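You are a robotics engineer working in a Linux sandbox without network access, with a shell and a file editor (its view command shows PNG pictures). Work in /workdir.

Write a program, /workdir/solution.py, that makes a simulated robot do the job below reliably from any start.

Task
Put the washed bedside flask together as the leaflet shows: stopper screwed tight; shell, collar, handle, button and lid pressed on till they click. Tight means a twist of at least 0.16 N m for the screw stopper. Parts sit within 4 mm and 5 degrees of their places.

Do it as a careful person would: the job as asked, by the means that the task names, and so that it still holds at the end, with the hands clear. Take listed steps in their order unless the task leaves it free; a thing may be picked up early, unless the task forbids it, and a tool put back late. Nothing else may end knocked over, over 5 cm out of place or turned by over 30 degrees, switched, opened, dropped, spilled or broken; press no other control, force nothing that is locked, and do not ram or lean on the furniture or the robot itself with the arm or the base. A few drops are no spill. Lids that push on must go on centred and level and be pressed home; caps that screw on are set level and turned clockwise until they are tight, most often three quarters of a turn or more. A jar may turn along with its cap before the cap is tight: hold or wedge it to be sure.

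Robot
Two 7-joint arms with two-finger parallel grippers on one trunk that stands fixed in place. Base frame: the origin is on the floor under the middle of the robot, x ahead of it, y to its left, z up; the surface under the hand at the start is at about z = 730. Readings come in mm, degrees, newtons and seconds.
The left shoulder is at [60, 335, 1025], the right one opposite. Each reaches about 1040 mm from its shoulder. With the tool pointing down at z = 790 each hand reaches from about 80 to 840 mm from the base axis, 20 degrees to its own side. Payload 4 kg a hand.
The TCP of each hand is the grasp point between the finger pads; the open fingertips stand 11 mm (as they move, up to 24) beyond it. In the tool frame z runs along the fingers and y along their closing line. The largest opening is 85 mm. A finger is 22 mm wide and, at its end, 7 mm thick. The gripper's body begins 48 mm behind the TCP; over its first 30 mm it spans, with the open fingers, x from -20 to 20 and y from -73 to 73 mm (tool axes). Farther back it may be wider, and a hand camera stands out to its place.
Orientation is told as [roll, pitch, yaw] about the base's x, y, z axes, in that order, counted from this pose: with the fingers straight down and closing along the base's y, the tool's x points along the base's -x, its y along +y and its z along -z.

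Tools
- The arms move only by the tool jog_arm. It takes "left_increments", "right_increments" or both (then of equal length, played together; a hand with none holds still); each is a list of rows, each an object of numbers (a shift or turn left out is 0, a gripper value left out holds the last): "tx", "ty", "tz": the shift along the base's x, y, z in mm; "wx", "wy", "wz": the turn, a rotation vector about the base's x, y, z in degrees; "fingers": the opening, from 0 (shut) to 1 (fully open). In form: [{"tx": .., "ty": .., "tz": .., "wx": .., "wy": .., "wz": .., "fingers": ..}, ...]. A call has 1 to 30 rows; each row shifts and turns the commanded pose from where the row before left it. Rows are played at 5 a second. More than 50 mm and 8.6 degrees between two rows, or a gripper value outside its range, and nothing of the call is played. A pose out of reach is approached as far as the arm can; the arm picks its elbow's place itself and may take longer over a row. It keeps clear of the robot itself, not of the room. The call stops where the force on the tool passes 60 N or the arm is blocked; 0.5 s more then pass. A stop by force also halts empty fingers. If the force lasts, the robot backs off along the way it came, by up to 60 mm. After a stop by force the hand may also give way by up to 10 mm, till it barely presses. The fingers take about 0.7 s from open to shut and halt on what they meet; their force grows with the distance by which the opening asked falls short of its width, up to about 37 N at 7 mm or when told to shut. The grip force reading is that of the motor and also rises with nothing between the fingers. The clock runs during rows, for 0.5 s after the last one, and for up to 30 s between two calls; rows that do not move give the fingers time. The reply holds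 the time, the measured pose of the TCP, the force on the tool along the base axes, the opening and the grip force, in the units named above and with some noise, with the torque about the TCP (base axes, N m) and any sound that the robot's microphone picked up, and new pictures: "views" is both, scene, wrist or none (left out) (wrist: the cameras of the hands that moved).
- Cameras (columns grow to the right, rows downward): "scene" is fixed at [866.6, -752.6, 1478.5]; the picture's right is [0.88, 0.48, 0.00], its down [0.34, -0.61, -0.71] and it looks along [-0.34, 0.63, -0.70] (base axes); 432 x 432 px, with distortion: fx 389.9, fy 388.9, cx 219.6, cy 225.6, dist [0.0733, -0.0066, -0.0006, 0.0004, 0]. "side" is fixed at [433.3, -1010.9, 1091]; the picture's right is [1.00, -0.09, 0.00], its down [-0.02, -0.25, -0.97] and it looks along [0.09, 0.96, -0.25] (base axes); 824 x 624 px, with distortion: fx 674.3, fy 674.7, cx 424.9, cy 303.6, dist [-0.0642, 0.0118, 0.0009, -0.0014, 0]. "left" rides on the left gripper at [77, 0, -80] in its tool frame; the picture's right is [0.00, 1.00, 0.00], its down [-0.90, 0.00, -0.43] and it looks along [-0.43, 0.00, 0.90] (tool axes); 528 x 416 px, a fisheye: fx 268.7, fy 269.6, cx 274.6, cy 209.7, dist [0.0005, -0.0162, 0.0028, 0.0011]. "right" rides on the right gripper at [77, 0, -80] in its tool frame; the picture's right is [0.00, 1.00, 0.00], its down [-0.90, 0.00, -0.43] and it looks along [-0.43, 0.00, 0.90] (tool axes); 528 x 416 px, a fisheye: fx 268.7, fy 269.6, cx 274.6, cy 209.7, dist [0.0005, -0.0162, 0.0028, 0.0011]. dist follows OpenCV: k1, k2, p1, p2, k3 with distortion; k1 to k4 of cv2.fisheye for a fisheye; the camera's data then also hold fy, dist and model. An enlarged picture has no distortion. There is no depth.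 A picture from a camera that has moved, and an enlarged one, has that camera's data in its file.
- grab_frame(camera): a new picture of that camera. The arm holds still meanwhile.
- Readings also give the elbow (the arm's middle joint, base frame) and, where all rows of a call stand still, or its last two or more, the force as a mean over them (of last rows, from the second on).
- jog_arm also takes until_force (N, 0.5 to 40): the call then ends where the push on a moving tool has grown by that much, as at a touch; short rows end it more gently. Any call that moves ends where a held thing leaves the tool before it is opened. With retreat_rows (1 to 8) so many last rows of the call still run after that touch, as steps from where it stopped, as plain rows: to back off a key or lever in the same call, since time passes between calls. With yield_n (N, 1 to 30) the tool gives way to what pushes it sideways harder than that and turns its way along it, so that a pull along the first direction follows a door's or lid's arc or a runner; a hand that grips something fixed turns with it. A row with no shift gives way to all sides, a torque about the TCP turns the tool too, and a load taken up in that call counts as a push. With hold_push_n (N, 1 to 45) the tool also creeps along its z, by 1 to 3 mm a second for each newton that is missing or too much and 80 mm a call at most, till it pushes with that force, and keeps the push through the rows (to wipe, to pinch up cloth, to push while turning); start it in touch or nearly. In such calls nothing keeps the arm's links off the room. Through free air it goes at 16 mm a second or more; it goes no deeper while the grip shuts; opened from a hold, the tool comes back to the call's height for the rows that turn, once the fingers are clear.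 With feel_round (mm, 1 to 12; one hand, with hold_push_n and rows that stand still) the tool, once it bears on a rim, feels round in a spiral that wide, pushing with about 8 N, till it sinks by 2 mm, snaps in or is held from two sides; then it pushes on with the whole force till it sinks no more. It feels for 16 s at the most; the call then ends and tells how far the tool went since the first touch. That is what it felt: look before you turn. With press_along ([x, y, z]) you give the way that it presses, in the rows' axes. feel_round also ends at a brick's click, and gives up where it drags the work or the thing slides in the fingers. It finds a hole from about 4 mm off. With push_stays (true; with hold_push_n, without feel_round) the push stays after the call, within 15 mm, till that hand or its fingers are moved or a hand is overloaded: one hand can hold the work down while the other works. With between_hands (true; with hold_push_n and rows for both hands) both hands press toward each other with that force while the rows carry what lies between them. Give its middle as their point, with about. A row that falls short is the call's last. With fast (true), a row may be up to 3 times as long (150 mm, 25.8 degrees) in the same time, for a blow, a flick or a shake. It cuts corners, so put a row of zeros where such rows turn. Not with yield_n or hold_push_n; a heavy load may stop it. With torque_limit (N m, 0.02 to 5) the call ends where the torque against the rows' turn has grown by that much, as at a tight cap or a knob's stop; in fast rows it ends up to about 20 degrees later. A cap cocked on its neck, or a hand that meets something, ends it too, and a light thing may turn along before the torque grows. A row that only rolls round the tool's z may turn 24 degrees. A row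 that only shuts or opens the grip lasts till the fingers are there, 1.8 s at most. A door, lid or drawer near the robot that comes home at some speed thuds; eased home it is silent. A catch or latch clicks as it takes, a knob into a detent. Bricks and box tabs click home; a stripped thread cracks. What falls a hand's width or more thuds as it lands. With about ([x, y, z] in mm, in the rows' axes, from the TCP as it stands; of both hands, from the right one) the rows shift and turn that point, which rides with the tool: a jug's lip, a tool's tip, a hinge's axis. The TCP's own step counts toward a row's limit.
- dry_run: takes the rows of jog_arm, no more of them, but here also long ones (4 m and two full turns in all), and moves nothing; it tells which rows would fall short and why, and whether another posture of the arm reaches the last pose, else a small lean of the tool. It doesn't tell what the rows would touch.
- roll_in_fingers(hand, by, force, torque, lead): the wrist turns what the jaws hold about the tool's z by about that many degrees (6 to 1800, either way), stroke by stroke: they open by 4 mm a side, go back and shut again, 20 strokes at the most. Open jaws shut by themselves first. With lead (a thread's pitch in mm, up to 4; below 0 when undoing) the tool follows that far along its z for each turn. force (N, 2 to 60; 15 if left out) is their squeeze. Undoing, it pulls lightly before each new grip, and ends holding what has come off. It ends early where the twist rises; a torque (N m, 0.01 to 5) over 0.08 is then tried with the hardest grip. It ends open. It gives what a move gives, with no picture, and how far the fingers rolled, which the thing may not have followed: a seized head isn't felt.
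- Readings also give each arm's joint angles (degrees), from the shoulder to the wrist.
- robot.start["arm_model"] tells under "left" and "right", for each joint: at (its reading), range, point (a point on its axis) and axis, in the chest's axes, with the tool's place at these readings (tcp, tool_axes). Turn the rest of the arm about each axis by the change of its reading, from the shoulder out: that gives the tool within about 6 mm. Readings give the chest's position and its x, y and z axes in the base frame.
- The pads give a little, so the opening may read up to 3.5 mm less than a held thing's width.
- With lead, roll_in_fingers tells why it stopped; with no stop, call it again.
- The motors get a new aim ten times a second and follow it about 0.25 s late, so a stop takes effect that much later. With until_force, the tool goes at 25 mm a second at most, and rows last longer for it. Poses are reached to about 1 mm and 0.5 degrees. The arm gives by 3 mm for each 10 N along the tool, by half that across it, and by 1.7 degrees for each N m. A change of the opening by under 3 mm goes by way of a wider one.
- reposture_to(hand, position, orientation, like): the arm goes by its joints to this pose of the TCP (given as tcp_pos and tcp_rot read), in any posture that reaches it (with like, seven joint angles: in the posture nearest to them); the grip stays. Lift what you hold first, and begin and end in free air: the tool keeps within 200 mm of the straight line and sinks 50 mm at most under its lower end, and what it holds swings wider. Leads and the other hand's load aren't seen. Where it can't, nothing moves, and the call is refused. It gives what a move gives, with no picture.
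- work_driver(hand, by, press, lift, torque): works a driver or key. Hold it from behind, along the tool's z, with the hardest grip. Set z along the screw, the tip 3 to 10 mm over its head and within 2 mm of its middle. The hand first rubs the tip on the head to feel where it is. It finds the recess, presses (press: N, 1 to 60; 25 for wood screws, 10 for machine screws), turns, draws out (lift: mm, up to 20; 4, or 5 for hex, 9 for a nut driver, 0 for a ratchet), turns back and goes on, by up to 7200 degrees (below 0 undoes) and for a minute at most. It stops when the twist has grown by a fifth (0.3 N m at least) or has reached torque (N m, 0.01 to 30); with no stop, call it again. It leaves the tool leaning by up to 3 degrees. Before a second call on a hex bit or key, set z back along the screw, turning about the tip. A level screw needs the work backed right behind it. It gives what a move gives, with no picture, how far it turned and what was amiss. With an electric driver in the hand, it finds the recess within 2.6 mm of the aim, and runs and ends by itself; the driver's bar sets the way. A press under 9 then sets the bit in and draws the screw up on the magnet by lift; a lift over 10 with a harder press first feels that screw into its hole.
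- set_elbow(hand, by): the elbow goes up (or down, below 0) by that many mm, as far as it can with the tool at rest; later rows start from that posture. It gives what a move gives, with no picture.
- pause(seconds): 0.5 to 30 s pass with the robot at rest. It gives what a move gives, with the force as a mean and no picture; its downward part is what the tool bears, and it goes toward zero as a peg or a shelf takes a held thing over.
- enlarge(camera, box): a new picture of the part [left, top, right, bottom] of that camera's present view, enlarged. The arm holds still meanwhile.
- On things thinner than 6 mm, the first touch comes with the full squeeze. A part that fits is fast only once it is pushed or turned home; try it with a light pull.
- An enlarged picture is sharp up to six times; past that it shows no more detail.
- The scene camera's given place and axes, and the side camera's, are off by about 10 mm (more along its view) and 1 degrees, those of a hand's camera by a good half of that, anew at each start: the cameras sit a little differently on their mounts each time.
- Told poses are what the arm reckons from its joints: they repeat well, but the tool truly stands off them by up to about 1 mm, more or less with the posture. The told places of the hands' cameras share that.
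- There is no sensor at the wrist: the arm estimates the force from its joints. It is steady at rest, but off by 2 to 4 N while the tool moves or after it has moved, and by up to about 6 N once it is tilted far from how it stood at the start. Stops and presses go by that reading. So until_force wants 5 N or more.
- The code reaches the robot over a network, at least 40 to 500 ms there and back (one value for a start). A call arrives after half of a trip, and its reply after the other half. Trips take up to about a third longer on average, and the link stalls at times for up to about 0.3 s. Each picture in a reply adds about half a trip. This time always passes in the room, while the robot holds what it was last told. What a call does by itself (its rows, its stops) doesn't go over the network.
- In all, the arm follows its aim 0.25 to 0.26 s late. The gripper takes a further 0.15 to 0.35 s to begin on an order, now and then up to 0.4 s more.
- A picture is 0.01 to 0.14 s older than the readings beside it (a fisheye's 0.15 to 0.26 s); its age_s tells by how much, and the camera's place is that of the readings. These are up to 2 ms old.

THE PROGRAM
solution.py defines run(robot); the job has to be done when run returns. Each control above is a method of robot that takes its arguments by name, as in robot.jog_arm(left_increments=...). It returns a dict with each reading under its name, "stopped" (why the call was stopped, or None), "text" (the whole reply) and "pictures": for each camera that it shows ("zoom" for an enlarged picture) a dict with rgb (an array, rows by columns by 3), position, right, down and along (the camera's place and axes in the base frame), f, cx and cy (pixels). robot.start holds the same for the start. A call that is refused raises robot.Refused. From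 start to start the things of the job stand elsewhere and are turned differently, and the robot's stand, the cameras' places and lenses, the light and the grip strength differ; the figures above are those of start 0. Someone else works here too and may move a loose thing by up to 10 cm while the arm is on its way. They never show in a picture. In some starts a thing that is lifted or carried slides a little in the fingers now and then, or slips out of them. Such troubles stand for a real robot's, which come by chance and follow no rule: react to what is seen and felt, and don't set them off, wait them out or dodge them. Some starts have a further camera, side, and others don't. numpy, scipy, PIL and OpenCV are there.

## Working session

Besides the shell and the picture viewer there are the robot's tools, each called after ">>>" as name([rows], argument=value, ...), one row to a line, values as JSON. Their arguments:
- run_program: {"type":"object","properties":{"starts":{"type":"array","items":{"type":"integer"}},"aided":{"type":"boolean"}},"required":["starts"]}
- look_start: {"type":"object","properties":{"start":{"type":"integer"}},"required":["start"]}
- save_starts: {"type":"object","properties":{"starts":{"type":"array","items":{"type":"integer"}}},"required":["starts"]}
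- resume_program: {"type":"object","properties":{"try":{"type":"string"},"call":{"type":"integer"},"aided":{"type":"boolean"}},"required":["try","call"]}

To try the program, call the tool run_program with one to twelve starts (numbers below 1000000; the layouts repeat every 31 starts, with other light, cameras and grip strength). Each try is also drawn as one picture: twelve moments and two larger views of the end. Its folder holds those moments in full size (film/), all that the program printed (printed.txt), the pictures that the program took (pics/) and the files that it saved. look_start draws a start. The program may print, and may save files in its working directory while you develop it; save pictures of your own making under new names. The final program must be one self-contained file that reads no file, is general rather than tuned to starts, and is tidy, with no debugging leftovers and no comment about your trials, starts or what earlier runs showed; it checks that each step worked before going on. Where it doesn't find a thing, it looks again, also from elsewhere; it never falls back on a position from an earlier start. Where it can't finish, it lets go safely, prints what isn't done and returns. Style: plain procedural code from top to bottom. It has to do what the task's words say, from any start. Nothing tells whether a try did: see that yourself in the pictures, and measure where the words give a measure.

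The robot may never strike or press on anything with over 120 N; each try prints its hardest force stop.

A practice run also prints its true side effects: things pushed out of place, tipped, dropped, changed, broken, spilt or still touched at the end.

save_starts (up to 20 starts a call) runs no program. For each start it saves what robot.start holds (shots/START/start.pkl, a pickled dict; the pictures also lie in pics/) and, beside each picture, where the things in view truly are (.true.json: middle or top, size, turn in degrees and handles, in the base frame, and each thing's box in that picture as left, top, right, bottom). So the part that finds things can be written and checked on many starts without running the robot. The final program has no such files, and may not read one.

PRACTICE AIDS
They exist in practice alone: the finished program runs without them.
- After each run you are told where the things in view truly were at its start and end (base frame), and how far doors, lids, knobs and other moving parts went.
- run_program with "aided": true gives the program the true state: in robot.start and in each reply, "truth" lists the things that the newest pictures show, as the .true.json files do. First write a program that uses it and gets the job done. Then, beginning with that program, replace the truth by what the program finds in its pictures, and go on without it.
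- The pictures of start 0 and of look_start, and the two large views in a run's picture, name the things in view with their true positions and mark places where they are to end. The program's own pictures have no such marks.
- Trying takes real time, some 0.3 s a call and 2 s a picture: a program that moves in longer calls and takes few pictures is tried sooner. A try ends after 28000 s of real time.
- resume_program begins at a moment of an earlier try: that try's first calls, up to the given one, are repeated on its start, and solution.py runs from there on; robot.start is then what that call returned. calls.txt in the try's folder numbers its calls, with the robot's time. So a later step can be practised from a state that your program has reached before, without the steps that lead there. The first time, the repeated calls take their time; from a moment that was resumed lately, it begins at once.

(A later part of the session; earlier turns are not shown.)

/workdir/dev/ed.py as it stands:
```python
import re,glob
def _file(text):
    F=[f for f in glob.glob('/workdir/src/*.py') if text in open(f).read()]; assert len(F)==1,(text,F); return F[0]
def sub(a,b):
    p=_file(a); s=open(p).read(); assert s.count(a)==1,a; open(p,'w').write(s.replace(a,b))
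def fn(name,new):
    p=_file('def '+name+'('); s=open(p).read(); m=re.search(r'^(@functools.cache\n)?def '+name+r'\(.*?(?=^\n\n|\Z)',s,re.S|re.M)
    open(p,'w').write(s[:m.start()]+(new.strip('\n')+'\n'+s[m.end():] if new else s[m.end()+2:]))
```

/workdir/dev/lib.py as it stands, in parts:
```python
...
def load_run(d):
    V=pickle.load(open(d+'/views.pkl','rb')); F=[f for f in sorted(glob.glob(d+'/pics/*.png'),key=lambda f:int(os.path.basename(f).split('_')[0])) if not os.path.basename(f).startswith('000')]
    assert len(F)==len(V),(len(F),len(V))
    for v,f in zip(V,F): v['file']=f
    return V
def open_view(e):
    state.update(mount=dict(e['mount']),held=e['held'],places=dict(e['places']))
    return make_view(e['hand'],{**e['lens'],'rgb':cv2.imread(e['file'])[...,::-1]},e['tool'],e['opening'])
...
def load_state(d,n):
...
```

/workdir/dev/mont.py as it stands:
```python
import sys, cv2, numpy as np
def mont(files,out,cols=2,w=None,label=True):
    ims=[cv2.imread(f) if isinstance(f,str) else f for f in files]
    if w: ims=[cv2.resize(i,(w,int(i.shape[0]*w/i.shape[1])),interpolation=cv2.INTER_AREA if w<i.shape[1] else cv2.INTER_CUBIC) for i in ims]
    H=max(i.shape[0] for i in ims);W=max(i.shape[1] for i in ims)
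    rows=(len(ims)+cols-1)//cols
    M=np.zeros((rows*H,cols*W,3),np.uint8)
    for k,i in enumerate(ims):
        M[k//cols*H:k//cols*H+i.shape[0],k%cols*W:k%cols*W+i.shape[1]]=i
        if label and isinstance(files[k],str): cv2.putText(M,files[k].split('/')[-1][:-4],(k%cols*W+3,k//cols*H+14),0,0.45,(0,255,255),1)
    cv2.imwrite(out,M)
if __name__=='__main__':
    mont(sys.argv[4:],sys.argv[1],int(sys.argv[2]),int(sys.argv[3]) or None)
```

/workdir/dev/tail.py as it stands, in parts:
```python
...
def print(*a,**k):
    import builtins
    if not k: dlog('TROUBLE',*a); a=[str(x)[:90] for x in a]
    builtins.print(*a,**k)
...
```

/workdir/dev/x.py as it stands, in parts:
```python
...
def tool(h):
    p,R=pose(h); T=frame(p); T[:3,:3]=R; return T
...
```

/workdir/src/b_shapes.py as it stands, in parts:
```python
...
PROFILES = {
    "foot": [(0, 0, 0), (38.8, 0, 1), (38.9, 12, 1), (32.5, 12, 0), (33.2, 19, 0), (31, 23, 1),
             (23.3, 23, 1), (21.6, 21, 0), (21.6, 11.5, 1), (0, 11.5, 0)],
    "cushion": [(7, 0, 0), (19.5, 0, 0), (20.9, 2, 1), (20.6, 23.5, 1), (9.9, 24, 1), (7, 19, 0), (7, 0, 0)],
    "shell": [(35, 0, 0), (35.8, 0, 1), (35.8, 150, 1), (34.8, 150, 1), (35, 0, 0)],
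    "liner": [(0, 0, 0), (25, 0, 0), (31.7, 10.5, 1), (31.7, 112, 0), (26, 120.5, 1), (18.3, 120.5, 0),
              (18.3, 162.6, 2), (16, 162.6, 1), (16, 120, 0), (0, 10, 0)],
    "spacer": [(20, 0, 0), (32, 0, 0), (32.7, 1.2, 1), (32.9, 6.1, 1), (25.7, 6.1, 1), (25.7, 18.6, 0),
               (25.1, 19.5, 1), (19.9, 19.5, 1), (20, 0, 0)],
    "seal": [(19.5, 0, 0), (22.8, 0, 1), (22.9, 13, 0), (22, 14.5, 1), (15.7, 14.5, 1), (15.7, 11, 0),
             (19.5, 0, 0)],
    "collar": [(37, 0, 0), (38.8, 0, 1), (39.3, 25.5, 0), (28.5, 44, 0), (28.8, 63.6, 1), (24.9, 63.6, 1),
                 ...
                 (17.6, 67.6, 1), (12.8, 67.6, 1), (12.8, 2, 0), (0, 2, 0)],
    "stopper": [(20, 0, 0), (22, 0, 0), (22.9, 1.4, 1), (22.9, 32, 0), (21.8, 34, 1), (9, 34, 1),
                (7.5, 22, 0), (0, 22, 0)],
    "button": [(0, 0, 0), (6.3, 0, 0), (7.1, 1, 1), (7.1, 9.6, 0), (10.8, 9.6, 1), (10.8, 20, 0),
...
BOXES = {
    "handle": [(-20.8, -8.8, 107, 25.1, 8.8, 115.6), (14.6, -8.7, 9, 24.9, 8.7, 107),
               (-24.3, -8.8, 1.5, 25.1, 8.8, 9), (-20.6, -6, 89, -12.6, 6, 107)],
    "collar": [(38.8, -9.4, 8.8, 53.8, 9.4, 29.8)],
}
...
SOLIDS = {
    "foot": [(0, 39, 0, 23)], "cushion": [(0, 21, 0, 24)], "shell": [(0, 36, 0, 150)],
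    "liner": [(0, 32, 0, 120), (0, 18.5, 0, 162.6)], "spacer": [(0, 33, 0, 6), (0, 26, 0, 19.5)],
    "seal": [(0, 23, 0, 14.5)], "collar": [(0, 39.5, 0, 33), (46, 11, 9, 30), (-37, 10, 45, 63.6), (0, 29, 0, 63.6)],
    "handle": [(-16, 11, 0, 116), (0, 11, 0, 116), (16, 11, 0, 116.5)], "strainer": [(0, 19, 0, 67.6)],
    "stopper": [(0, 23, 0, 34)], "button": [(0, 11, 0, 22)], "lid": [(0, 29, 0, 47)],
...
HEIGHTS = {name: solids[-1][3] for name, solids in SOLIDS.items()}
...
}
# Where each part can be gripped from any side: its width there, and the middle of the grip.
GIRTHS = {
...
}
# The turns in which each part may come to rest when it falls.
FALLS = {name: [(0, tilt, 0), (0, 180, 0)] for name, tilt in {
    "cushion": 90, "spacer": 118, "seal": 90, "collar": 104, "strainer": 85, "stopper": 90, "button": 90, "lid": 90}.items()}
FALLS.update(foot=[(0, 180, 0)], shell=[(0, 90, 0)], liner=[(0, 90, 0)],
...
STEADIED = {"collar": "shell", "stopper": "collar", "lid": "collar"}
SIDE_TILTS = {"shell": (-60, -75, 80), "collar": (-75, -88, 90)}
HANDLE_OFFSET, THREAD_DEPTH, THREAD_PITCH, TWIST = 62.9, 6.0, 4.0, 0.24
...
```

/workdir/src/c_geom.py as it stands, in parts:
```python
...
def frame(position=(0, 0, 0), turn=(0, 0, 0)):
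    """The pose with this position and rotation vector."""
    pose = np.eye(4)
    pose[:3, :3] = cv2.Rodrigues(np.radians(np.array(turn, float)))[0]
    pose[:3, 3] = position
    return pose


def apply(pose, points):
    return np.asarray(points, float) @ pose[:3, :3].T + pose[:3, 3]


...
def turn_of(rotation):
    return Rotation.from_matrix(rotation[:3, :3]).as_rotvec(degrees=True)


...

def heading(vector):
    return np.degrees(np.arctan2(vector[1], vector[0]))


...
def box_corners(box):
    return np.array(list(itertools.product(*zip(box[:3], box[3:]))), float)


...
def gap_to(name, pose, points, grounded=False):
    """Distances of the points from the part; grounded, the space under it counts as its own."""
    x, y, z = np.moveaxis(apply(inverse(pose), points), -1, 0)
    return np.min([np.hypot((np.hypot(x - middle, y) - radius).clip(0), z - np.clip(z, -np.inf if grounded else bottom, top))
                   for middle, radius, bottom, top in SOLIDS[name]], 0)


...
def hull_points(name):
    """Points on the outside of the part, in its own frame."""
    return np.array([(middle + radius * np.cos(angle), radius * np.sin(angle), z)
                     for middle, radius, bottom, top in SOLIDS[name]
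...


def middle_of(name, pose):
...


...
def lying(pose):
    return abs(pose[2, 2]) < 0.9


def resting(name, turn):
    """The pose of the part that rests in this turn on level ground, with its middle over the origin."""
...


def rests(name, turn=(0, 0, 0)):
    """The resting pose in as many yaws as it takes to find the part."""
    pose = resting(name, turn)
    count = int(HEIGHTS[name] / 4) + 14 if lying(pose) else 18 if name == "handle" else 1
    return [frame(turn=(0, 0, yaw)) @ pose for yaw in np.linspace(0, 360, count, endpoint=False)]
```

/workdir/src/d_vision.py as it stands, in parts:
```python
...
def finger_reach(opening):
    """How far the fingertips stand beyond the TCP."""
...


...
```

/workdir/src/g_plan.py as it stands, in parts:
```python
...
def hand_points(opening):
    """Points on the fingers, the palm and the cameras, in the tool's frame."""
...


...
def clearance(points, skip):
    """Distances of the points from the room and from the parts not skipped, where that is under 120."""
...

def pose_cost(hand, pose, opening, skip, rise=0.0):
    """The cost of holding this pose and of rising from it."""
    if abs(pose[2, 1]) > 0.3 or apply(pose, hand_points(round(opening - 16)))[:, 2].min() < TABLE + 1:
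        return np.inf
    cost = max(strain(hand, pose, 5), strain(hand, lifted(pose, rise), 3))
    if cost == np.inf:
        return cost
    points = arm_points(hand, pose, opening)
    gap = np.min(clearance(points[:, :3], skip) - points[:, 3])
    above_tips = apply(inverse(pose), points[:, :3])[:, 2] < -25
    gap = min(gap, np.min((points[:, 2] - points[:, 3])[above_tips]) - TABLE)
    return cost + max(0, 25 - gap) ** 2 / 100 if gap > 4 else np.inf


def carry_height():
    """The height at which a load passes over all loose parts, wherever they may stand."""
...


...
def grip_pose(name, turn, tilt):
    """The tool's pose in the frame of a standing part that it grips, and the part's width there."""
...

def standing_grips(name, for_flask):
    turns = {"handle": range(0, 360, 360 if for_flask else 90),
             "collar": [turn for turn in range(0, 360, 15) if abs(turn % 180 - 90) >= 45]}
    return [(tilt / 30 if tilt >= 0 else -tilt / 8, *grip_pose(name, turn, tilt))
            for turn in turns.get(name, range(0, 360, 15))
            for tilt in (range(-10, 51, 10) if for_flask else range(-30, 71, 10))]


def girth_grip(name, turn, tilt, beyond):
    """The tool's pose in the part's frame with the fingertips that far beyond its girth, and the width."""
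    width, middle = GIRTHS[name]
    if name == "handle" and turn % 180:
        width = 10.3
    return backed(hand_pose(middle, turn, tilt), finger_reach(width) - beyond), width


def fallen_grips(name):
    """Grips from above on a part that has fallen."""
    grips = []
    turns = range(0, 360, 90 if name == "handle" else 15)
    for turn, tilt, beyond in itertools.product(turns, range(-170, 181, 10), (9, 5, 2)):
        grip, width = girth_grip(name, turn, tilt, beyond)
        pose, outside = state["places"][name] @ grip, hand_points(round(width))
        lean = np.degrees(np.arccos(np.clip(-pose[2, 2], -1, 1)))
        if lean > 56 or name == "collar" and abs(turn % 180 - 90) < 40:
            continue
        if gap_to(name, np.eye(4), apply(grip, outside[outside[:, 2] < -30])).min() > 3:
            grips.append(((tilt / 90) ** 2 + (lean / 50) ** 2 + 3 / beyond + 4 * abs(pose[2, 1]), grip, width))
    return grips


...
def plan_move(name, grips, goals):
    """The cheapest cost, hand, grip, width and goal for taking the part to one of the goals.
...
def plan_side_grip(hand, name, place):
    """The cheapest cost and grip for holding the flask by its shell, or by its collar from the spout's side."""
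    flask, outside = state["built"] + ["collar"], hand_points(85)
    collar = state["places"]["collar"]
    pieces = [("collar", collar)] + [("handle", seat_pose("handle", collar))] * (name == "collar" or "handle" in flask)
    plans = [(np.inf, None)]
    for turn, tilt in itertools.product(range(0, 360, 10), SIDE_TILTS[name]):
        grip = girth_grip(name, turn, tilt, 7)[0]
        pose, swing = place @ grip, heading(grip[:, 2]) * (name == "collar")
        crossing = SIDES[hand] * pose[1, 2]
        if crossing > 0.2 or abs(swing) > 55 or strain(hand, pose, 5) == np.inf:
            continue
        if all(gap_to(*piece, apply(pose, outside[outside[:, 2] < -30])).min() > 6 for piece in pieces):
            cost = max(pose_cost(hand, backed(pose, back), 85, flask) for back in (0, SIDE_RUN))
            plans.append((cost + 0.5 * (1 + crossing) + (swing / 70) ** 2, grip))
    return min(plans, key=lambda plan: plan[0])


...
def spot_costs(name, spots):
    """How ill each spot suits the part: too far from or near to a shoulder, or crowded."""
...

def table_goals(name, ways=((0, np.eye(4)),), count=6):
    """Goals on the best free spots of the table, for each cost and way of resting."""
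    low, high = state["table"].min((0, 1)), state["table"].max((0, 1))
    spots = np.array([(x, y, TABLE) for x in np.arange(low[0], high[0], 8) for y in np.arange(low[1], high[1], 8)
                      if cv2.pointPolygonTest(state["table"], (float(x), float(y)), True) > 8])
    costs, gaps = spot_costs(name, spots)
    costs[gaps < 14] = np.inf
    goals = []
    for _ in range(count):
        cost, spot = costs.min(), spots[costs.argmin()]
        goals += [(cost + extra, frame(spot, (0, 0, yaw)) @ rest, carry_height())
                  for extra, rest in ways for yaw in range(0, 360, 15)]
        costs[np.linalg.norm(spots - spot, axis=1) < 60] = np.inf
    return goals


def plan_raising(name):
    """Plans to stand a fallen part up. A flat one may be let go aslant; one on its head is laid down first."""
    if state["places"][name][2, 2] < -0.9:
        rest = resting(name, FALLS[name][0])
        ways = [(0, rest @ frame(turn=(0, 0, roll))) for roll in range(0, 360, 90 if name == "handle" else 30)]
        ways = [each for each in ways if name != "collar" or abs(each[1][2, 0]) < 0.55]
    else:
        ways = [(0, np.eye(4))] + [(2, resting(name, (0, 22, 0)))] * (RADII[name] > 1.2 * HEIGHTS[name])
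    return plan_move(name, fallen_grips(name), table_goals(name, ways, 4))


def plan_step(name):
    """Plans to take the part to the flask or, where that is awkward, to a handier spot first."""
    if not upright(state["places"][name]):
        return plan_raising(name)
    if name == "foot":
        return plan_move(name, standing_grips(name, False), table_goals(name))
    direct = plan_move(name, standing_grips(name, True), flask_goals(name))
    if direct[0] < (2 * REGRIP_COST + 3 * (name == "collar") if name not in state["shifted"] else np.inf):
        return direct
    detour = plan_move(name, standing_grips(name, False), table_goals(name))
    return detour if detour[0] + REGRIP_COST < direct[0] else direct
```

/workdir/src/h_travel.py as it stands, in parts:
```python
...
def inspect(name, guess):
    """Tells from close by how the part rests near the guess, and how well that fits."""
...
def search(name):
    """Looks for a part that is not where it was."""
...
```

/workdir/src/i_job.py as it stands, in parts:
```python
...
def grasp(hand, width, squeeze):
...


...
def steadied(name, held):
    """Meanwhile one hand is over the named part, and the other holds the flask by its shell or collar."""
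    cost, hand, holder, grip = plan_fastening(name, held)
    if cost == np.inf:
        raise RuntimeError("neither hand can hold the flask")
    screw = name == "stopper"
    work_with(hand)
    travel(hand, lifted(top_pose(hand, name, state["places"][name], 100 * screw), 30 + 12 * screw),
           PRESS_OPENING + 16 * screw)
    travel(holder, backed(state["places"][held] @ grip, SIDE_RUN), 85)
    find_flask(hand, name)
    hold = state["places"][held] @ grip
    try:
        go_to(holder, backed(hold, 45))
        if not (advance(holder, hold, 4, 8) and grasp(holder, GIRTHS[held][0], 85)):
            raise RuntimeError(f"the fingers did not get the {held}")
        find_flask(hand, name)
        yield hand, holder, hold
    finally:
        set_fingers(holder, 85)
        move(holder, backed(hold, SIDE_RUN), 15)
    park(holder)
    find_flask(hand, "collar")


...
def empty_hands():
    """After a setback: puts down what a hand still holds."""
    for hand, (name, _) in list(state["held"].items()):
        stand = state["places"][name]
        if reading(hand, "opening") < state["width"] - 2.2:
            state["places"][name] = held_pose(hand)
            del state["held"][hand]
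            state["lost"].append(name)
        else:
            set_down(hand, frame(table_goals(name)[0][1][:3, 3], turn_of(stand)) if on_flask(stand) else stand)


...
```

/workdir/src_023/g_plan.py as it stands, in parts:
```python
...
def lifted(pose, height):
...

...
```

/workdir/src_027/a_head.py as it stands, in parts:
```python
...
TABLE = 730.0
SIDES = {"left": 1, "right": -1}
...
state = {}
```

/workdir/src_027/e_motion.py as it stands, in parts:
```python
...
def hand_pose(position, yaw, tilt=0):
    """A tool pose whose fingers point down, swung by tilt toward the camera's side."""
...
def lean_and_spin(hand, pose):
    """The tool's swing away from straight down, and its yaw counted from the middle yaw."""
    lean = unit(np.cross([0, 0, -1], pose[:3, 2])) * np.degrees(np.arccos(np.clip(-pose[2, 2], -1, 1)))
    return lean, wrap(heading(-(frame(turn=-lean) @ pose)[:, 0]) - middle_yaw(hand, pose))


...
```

View /workdir/v/a.png

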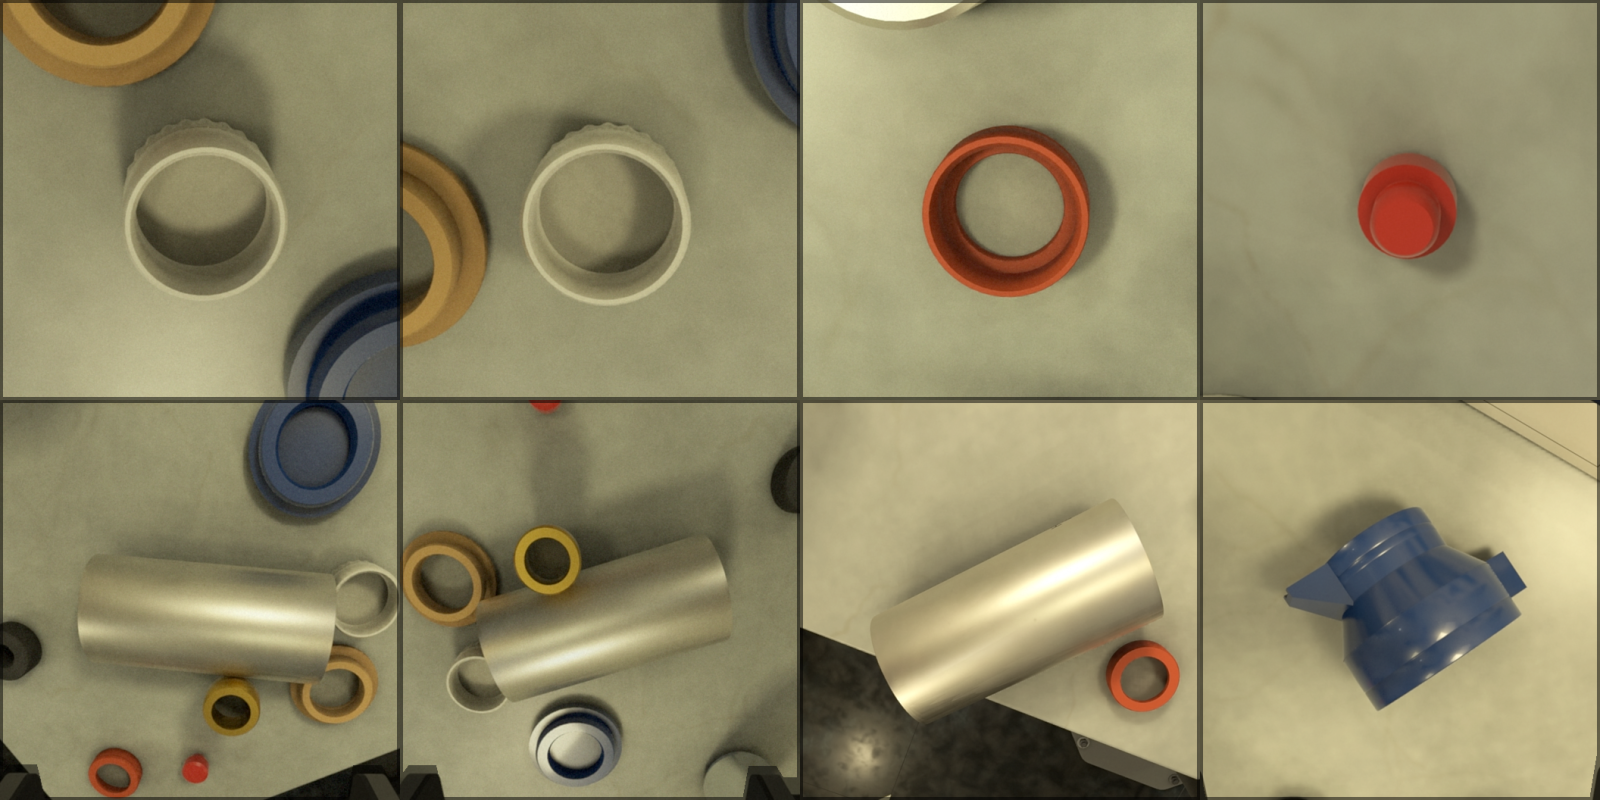

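```bash
cd /workdir && export OPENBLAS_NUM_THREADS=1 && cp -r src src_029 && python - <<'E'
exec(open('dev/ed.py').read())
s=open('src/b_shapes.py').read()
a=s.index('# Where each part can be gripped from any side'); b=s.index('# The turns in which each part may come to rest')
s=s[:a]+'''# Where a fallen part is gripped: its width there, and heights in its own frame, the best first.
GIRTHS = {
    "foot": (77.8, 6, 3), "cushion": (42, 13, 7), "shell": (71.5, 115), "liner": (63.6, 95), "spacer": (65.6, 4),
    "seal": (45.5, 8, 4), "collar": (57.6, 54, 50), "handle": (17.6, 66, 50), "strainer": (37.6, 58, 54),
    "stopper": (45.8, 19, 10), "button": (21.6, 15, 12), "lid": (58, 26, 14),
}
'''+s[b:]
open('src/b_shapes.py','w').write(s)
sub('SIDE_TILTS = {"shell": (-60, -75, 80), "collar": (-75, -88, 90)}','# How the flask is held from the side: the width and the height of the grip, and the tilts of the tool.\nSIDE_GRIPS = {"shell": (71.5, 115, -60, -75, 80), "collar": (78.2, 14, -75, -88, 90)}')
sub('''[(7, 0, 0), (19.5, 0, 0), (20.9, 2, 1), (20.6, 23.5, 1), (9.9, 24, 1), (7, 19, 0), (7, 0, 0)]''','''[(7, 9, 0), (7, 0, 1), (19.5, 0, 0), (20.9, 2, 1), (20.6, 23.5, 1), (9.9, 24, 1), (7.2, 19, 0),
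                (7, 9, 0)]''')
sub('''[(20, 0, 0), (32, 0, 0), (32.7''','''[(20, 9, 0), (20, 0, 1), (32, 0, 0), (32.7''')
sub('''(19.9, 19.5, 1), (20, 0, 0)]''','''(19.9, 19.5, 1), (20, 9, 0)]''')
sub('''[(19.5, 0, 0), (22.8, 0, 1), (22.9, 13, 0), (22, 14.5, 1), (15.7, 14.5, 1), (15.7, 11, 0),
             (19.5, 0, 0)]''','''[(19.5, 11, 0), (19.5, 0, 1), (22.8, 0, 1), (22.9, 13, 0), (22, 14.5, 1), (15.7, 14.5, 1),
             (15.7, 11, 0), (19.5, 11, 0)]''')
sub('''[(20, 0, 0), (22, 0, 0), (22.9, 1.4, 1), (22.9, 32, 0), (21.8, 34, 1), (9, 34, 1),
                (7.5''','''[(0, 20, 0), (20.5, 20, 1), (20.5, 0, 1), (22, 0, 0), (22.9, 1.4, 1), (22.9, 32, 0),
                (21.8, 34, 1), (9, 34, 1), (7.5''')
sub('"collar": 104','"collar": 106')
fn('resting','''def resting(name, turn, roll=0):
    """The pose of the part that rests in this turn on level ground, with its middle over the origin."""
    pose = frame(turn=turn) @ frame((0, 0, -HEIGHTS[name] / 2), (0, 0, roll))
    lows = [pose[2, 3] + z * pose[2, 2] - r * np.hypot(*pose[2, :2]) for r, z, _ in PROFILES.get(name, [(0, 0, 0)])]
    lows += [apply(pose, box_corners(box))[:, 2].min() for box in BOXES.get(name, [])]
    return lifted(pose, -min(lows))
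''')
sub('''    pose = resting(name, turn)
    count''','''    pose = resting(name, turn, 90 * (name == "collar"))
    count''')
fn('girth_grip','''def grip_at(point, turn, tilt, width, beyond, aside=0):
    """The tool's pose with its fingertips that far beyond a point, and that far aside."""
    return hand_pose(point, turn, tilt) @ frame((aside, 0, beyond - finger_reach(width)))
''')
fn('fallen_grips','''def fallen_grips(name, turn):
    """Grips from above on a part that has fallen, with the fingers in this turn about its axis."""
    (width, *heights), place, grips = GIRTHS[name], state["places"][name], []
    offset, width = (19.8, 10.3 if turn % 180 else width) if name == "handle" else (0, width)
    outside = hand_points(round(width))
    for tilt, height, (beyond, aside) in itertools.product(range(-175, 180, 10), heights, ((9, 0), (4, 0), (4, 6), (4, -6))):
        grip = grip_at((offset, 0, height), turn, tilt, width, beyond, aside)
        pose = place @ grip
        lean = np.degrees(np.arccos(np.clip(-pose[2, 2], -1, 1)))
        if lean < 72 and over_table(pose, width) and gap_to(name, np.eye(4), apply(grip, outside[outside[:, 2] < -30])).min() > 3:
            cost = (lean / 50) ** 2 + 3 / beyond + abs(aside) / 15 + 0.2 * (height != heights[0]) + 4 * abs(pose[2, 1])
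            grips.append((cost, grip, width))
    return grips
''')
sub('''def pose_cost(hand, pose, opening, skip, rise=0.0):''','''def over_table(pose, opening):
    """Tells whether the fingers close about level, and the whole hand stays above the table."""
    points = hand_points(round(opening))
    return abs(pose[2, 1]) < 0.35 and np.all(apply(pose, points)[:, 2] > TABLE + np.where(points[:, 2] < -25, 7, 1.2))


def pose_cost(hand, pose, opening, skip, rise=0.0):''')
sub('''    if abs(pose[2, 1]) > 0.3 or apply(pose, hand_points(round(opening - 16)))[:, 2].min() < TABLE + 1:''','''    if not over_table(pose, opening - 16):''')
sub('''    plans = [(np.inf, None)]
    for turn, tilt in itertools.product(range(0, 360, 10), SIDE_TILTS[name]):
        grip = girth_grip(name, turn, tilt, 7)[0]
''','''    (width, height, *tilts), plans = SIDE_GRIPS[name], [(np.inf, None)]
    for turn, tilt in itertools.product(range(0, 360, 10), tilts):
        grip = grip_at((0, 0, height), turn, tilt, width, 7)
''')
sub('grasp(holder, GIRTHS[held][0], 85)','grasp(holder, SIDE_GRIPS[held][0], 85)')
fn('table_goals','''def free_spots(name, count):
    """The best free spots of the table for the part, with their costs."""
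    low, high = state["table"].min((0, 1)), state["table"].max((0, 1))
    spots = np.array([(x, y, TABLE) for x in np.arange(low[0], high[0], 8) for y in np.arange(low[1], high[1], 8)
                      if cv2.pointPolygonTest(state["table"], (float(x), float(y)), True) > 8])
    costs, gaps = spot_costs(name, spots)
    costs[gaps < 14] = np.inf
    best = []
    for _ in range(count):
        best.append((costs.min(), spots[costs.argmin()]))
        costs[np.linalg.norm(spots - best[-1][1], axis=1) < 60] = np.inf
    return best


def table_goals(name, spots, rest=np.eye(4)):
    """Goals in which the part rests in this way on one of the spots."""
    goals = [(cost, frame(spot, (0, 0, yaw)) @ rest, carry_height()) for cost, spot in spots for yaw in range(0, 360, 15)]
    return [goal for goal in goals if clearance(apply(goal[1], hull_points(name)), [name]).min() > 8]
''')
fn('plan_raising','''def plan_raising(name):
    """Plans to stand a fallen part up. A flat one may be let go aslant, and one on its head may be laid down.

    Where the hands have no room for any of that, the part is moved as it lies."""
    place, spots = state["places"][name], free_spots(name, 4)
    balance = np.degrees(np.arctan2(2 * SOLIDS[name][0][1], HEIGHTS[name]))
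    ways = [(0, 0, 0)] + [(1 + tilt / 30 + drop / 20, tilt, drop) for tilt in (20, 40, 60) if tilt < balance - 9 for drop in (0, 30)]
    ways += [(6, FALLS[name][0][1], 0)] * (not lying(place) and name != "foot")
    best, all_grips, raising = (np.inf, None, None, None, None), [], []
    for turn in grip_turns(name):
        grips = fallen_grips(name, turn)
        all_grips += grips
        for (extra, tilt, drop), side in itertools.product(ways, (1, -1)):
            rest = lifted(resting(name, (0, side * tilt, 0), -turn), drop)
            suited = [grip for grip in grips if over_table(lifted(rest, TABLE) @ grip[1], grip[2])]
            suited = sorted(suited, key=lambda grip: grip[0] + 3 * (rest @ grip[1])[2, 2])[:6]
            raising += suited[:1]
            if suited and extra < best[0]:
                goals = [(cost + extra, goal, rise) for cost, goal, rise in table_goals(name, spots, rest)]
                best = min(best, plan_move(name, suited, goals), key=lambda plan: plan[0])
    if best[0] < 14 or not raising:
        return best
    rest = frame((*-middle_of(name, place)[:2], -TABLE)) @ place
    goals = [(cost + min(pose_cost(hand, goal @ grip, width + 16, [name]) for hand in SIDES for _, grip, width in raising[:12]),
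              goal, rise) for cost, goal, rise in table_goals(name, spots, rest)]
    return plan_move(name, sorted(all_grips, key=lambda grip: grip[0])[:150], goals)
''')
fn('standing_grips','''def grip_turns(name):
    """The turns about the part's axis in which the fingers find a plain wall."""
    return [turn for turn in range(0, 360, 90 if name == "handle" else 15) if name != "collar" or abs(turn % 180 - 90) >= 45]


def standing_grips(name, for_flask):
    return [(tilt / 30 if tilt >= 0 else -tilt / 8, *grip_pose(name, turn, tilt))
            for turn in ([0] if name == "handle" and for_flask else grip_turns(name))
            for tilt in (range(-10, 51, 10) if for_flask else range(-30, 71, 10))]
''')
s=open('src/g_plan.py').read().replace('False), table_goals(name))','False), table_goals(name, free_spots(name, 6)))'); open('src/g_plan.py','w').write(s)
sub('frame(table_goals(name)[0][1][:3, 3], turn_of(stand))','frame(free_spots(name, 1)[0][1], turn_of(stand))')
E
cat > dev/q39.py <<'E'
# plans for the fallen parts in saved 'raise' states
exec(open('/workdir/dev/lib.py').read())
for d in sys.argv[1:]:
    for m in re.finditer(r'\[(\d+) \d+s\] ===== raise (\w+)',open(d+'/dev.txt').read()):
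        load_state(d[5:],int(m[1])); n=m[2]; t=time.time(); c,h,g,w,goal=plan_raising(n); p=state['places'][n]; ang=lambda z:f'{np.degrees(np.arccos(np.clip(z,-1,1))):.0f}'
        print(d[9:],m[1],n,ang(p[2,2]),f'{c:.1f}',*([] if h is None else ['->',ang(goal[2,2]),'lean',ang(-(p@g)[2,2]),ang(-(goal@g)[2,2]),'low',round(apply(goal,hull_points(n))[:,2].min()-730)]),f'{time.time()-t:.0f}s',end=' | ',flush=True)
    print()
E
(python dev/q39.py runs/029_start{3,7,13} > v/qa.txt 2>&1 & python dev/q39.py runs/029_start{19,24,27} > v/qb.txt 2>&1; wait); cat v/qa.txt v/qb.txt | sed 's/start//g' | cut -c1-420
```

```text
3 60 button 180 inf 1s | 3 204 lid 90 4.3 -> 0 lean 45 45 low 0 4s | 
7 90 handle 90 3.7 -> 0 lean 25 65 low 0 1s | 7 139 button 180 inf 1s | 7 184 seal 180 10.2 -> 90 lean 35 55 low 0 6s | 7 216 collar 180 inf 1s | 7 250 collar 106 5.3 -> 40 lean 23 45 low 0 1s | 7 281 shell 90 2.6 -> 0 lean 15 75 low 0 2s | 
13 98 shell 91 2.2 -> 0 lean 30 65 low 0 1s | 13 143 liner 90 7.1 -> 0 lean 21 75 low 0 1s | 13 210 handle 87 inf 0s | 
19 112 collar 180 inf 2s | 19 134 collar 106 2.3 -> 106 lean 13 13 low -2 2s | 19 210 shell 90 1.5 -> 0 lean 25 65 low 0 1s | 19 259 seal 180 12.3 -> 90 lean 25 65 low 0 6s | 
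24 106 liner 89 2.9 -> 0 lean 24 65 low 0 2s | 24 140 lid 90 3.8 -> 40 lean 25 25 low 0 7s | 24 187 collar 180 inf 1s | 24 223 collar 106 3.9 -> 40 lean 22 45 low 0 1s | 24 240 strainer 85 3.7 -> 0 lean 20 65 low 0 5s | 24 286 shell 91 3.0 -> 0 lean 30 65 low 0 1s | 
27 58 shell 90 6.6 -> 90 lean 25 25 low -1 1s | 27 133 collar 180 12.8 -> 40 lean 65 75 low 31 1s | 27 193 collar 180 12.6 -> 40 lean 65 75 low 31 1s | 27 213 collar 105 5.5 -> 40 lean 23 45 low -2 2s | 27 243 stopper 90 6.0 -> 40 lean 21 35 low 0 2s | 27 307 handle 89 7.7 -> 0 lean 34 55 low 0 0s | 
```

```bash
cd /workdir && export OPENBLAS_NUM_THREADS=1 && python - <<'E'
exec(open('dev/ed.py').read())
s=open('src/b_shapes.py').read()
a=s.index('# Where a fallen part is gripped'); b=s.index('# The turns in which each part may come to rest')
s=s[:a]+'''# Where a fallen part can be gripped: its width there, and the x and z of that place.
GIRTHS = {
    "foot": [(77.8, 0, 6), (77.8, 0, 3)], "cushion": [(42, 0, 13), (42, 0, 7)], "shell": [(71.5, 0, 115)],
    "liner": [(63.6, 0, 95)], "spacer": [(65.6, 0, 4)], "seal": [(45.5, 0, 8), (45.5, 0, 4)],
    "collar": [(57.6, 0, 54), (78.2, 0, 14)], "handle": [(17.6, 19.8, 66), (17.6, -8, 111), (10.3, 19.8, 66)],
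    "strainer": [(37.6, 0, 58), (37.6, 0, 54)], "stopper": [(45.8, 0, 19), (45.8, 0, 10)],
    "button": [(21.6, 0, 15), (21.6, 0, 12)], "lid": [(58, 0, 26), (58, 0, 14)],
}
'''+s[b:]
open('src/b_shapes.py','w').write(s)
sub('''def heading(vector):''','''def lean_of(tool):
    """The angle between the fingers and straight down."""
    return np.degrees(np.arccos(np.clip(-tool[2, 2], -1, 1)))


def heading(vector):''')
sub('* np.degrees(np.arccos(np.clip(-pose[2, 2], -1, 1)))\n    return lean,','* lean_of(pose)\n    return lean,')
fn('fallen_grips','''def fallen_grips(name, turn):
    """Grips from above on a part that has fallen, with the fingers in this turn about its axis."""
    place, girths, grips = state["places"][name], GIRTHS[name], []
    if name in BOXES:
        girths = girths[-1:] if (turn % 180 if name == "handle" else not lying(place)) else girths[:-1]
    for (width, x, z), tilt, (beyond, aside) in itertools.product(girths, range(-175, 180, 10), PAD_SPOTS):
        grip, outside = grip_at((x, 0, z), turn, tilt, width, beyond, aside), hand_points(round(width))
        pose, body = place @ grip, apply(grip, outside[outside[:, 2] < -30])
        if lean_of(pose) < 72 and over_table(pose, width) and gap_to(name, np.eye(4), body).min() > 3:
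            cost = (lean_of(pose) / 50) ** 2 + 3 / beyond + abs(aside) / 15 + 0.2 * (z != girths[0][2]) + 4 * abs(pose[2, 1])
            grips.append((cost, grip, width))
    return grips


def suited_grips(grips, rest):
    """For each tilt of the tool, the best grip with which the part can be put down in this rest."""
    best = {}
    for cost, grip, width in sorted(grips, key=lambda each: each[0]):
        if over_table(lifted(rest @ grip, TABLE), width):
            best.setdefault(tuple(grip[2, :3].round(2)), (cost + (lean_of(rest @ grip) / 50) ** 2, grip, width))
    return list(best.values())
''')
sub('''            suited = [grip for grip in grips if over_table(lifted(rest, TABLE) @ grip[1], grip[2])]
            suited = sorted(suited, key=lambda grip: grip[0] + 3 * (rest @ grip[1])[2, 2])[:6]
''','''            suited = suited_grips(grips, rest)
''')
sub('if best[0] < 14 or not raising:','if best[0] < np.inf or not raising:')
sub('# The turns in which each part may come','# Spots on the finger pads for such a grip: how far from the tip, and how far aside.\nPAD_SPOTS = [(9, 0), (4, 0), (4, 6), (4, -6), (1, 0)]\n# The turns in which each part may come')
E
(python dev/q39.py runs/029_start{3,7,13} > v/qa.txt 2>&1 & python dev/q39.py runs/029_start{19,24,27} > v/qb.txt 2>&1; wait); cat v/qa.txt v/qb.txt | sed -E 's/start//g; s/lean //g; s/ low 0//g; s/ [0-9]+s \|/ |/g' | cut -c1-300
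cat > dev/q40.py <<'E'
# replays inspect on recorded views
exec(open('/workdir/dev/lib.py').read())
state['built']=[]
for d in sys.argv[2:]:
    V=[e for e in load_run(d) if 'inspect' in e.get('by',[]) and re.search(sys.argv[1],e['name'])]; state['white']=pickle.load(open(glob.glob(d+'/state*.pkl')[0],'rb'))['white']
    for _,G in itertools.groupby(V,key=lambda e:e['pose'].tobytes()):
        G=list(G); e=G[0]; n=e['name']; views=[open_view(x) for x in G]; look_around=lambda *a:views; state['working']=e['hand']; tool_pose=lambda h:e['tool']; t=G[-1]['truth'].get(n)
        S=[]; cm=colour_match
        def spy(*a,**k):
            r=_r(*a,**k); S.append(r[1]); return r
        _r,refine=refine,spy; p,s=inspect(n,e['pose']); refine=_r
        print(d[14:],e['n'],n,f"{np.degrees(np.arccos(np.clip(p[2,2],-1,1))):.0f}/{t and t['tilt']} {s:.2f} err {t and np.linalg.norm(middle_of(n,p)-t['centre']).round(1)}",*[f'{x:.2f}'[1:] for x in S],end=' | ',flush=True)
    print()
E
python dev/q40.py 'stopper|seal|collar' runs/029_start{19,27} | cut -c1-700
```

```text
3 60 button 180 18.4 -> 90 45 45 | 3 204 lid 90 5.8 -> 0 45 45 | 
7 90 handle 90 5.4 -> 0 25 65 | 7 139 button 180 14.3 -> 90 45 45 | 7 184 seal 180 11.4 -> 90 35 55 | 7 216 collar 180 9.0 -> 106 25 49 low 1 | 7 250 collar 106 6.1 -> 40 32 35 | 7 281 shell 90 4.3 -> 0 35 55 | 
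13 98 shell 91 3.9 -> 0 30 65 | 13 143 liner 90 9.3 -> 0 21 75 | 13 210 handle 87 7.9 -> 0 22 65 | 
19 112 collar 180 8.4 -> 106 35 39 low -7 | 19 134 collar 106 6.4 -> 40 17 55 | 19 210 shell 90 3.2 -> 0 25 65 | 19 259 seal 180 14.0 -> 90 25 65 | 
24 106 liner 89 4.3 -> 0 34 55 | 24 140 lid 90 3.9 -> 40 35 15 | 24 187 collar 180 7.7 -> 106 45 29 low -13 | 24 223 collar 106 4.8 -> 40 22 45 | 24 240 strainer 85 4.7 -> 20 10 55 low -2 | 24 286 shell 91 4.2 -> 0 38 55 | 
27 58 shell 90 6.4 -> 90 25 25 low -1 | 27 133 collar 180 9.4 -> 106 45 29 low 1 | 27 193 collar 180 9.3 -> 106 35 39 low -1 | 27 213 collar 105 6.3 -> 40 23 45 low -2 | 27 243 stopper 90 6.2 -> 40 16 45 | 27 307 handle 89 inf | 
19 43 stopper 90/180 0.17 err 41.1 .07 .17 .17 .11 | 19 57 stopper 180/180 0.74 err 0.5 .58 .31 .31 .74 | 19 95 collar 0/180 0.04 err 70.3 .09 .10 .12 .07 | 19 108 collar 180/180 0.66 err 4.5 .25 .26 .26 .66 | 19 129 collar 106/106 0.61 err 4.2 .19 .59 .61 .19 | 19 240 seal 0/180 0.03 err 45.2 .11 .16 .18 .10 | 19 254 seal 180/180 0.60 err 1.2 .48 .26 .24 .60 | 
27 86 collar 0/174 0.01 err 128.1 .04 .11 .10 .06 | 27 99 collar 180/174 0.41 err 9.0 .26 .25 .28 .41 | 27 106 collar 180/174 0.42 err 8.4 .23 .25 .25 .42 | 27 142 collar 180/174 0.39 err 8.5 .24 .24 .26 .39 | 27 154 collar 180/174 0.43 err 8.5 .27 .26 .28 .43 | 27 160 collar 0/174 0.10 err 186.0 .16 .20 .22 .15 | 27 188 collar 0/174 0.16 err 283.5 .16 .12 .12 .20 | 27 209 collar 105/106 0.59 err 3.9 .19 .60 .59 .19 | 27 227 stopper 0/90 0.05 err 185.7 .16 .23 .23 .15 | 27 239 stopper 90/90 0.80 err 0.6 .25 .79 .80 .31 | 
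```

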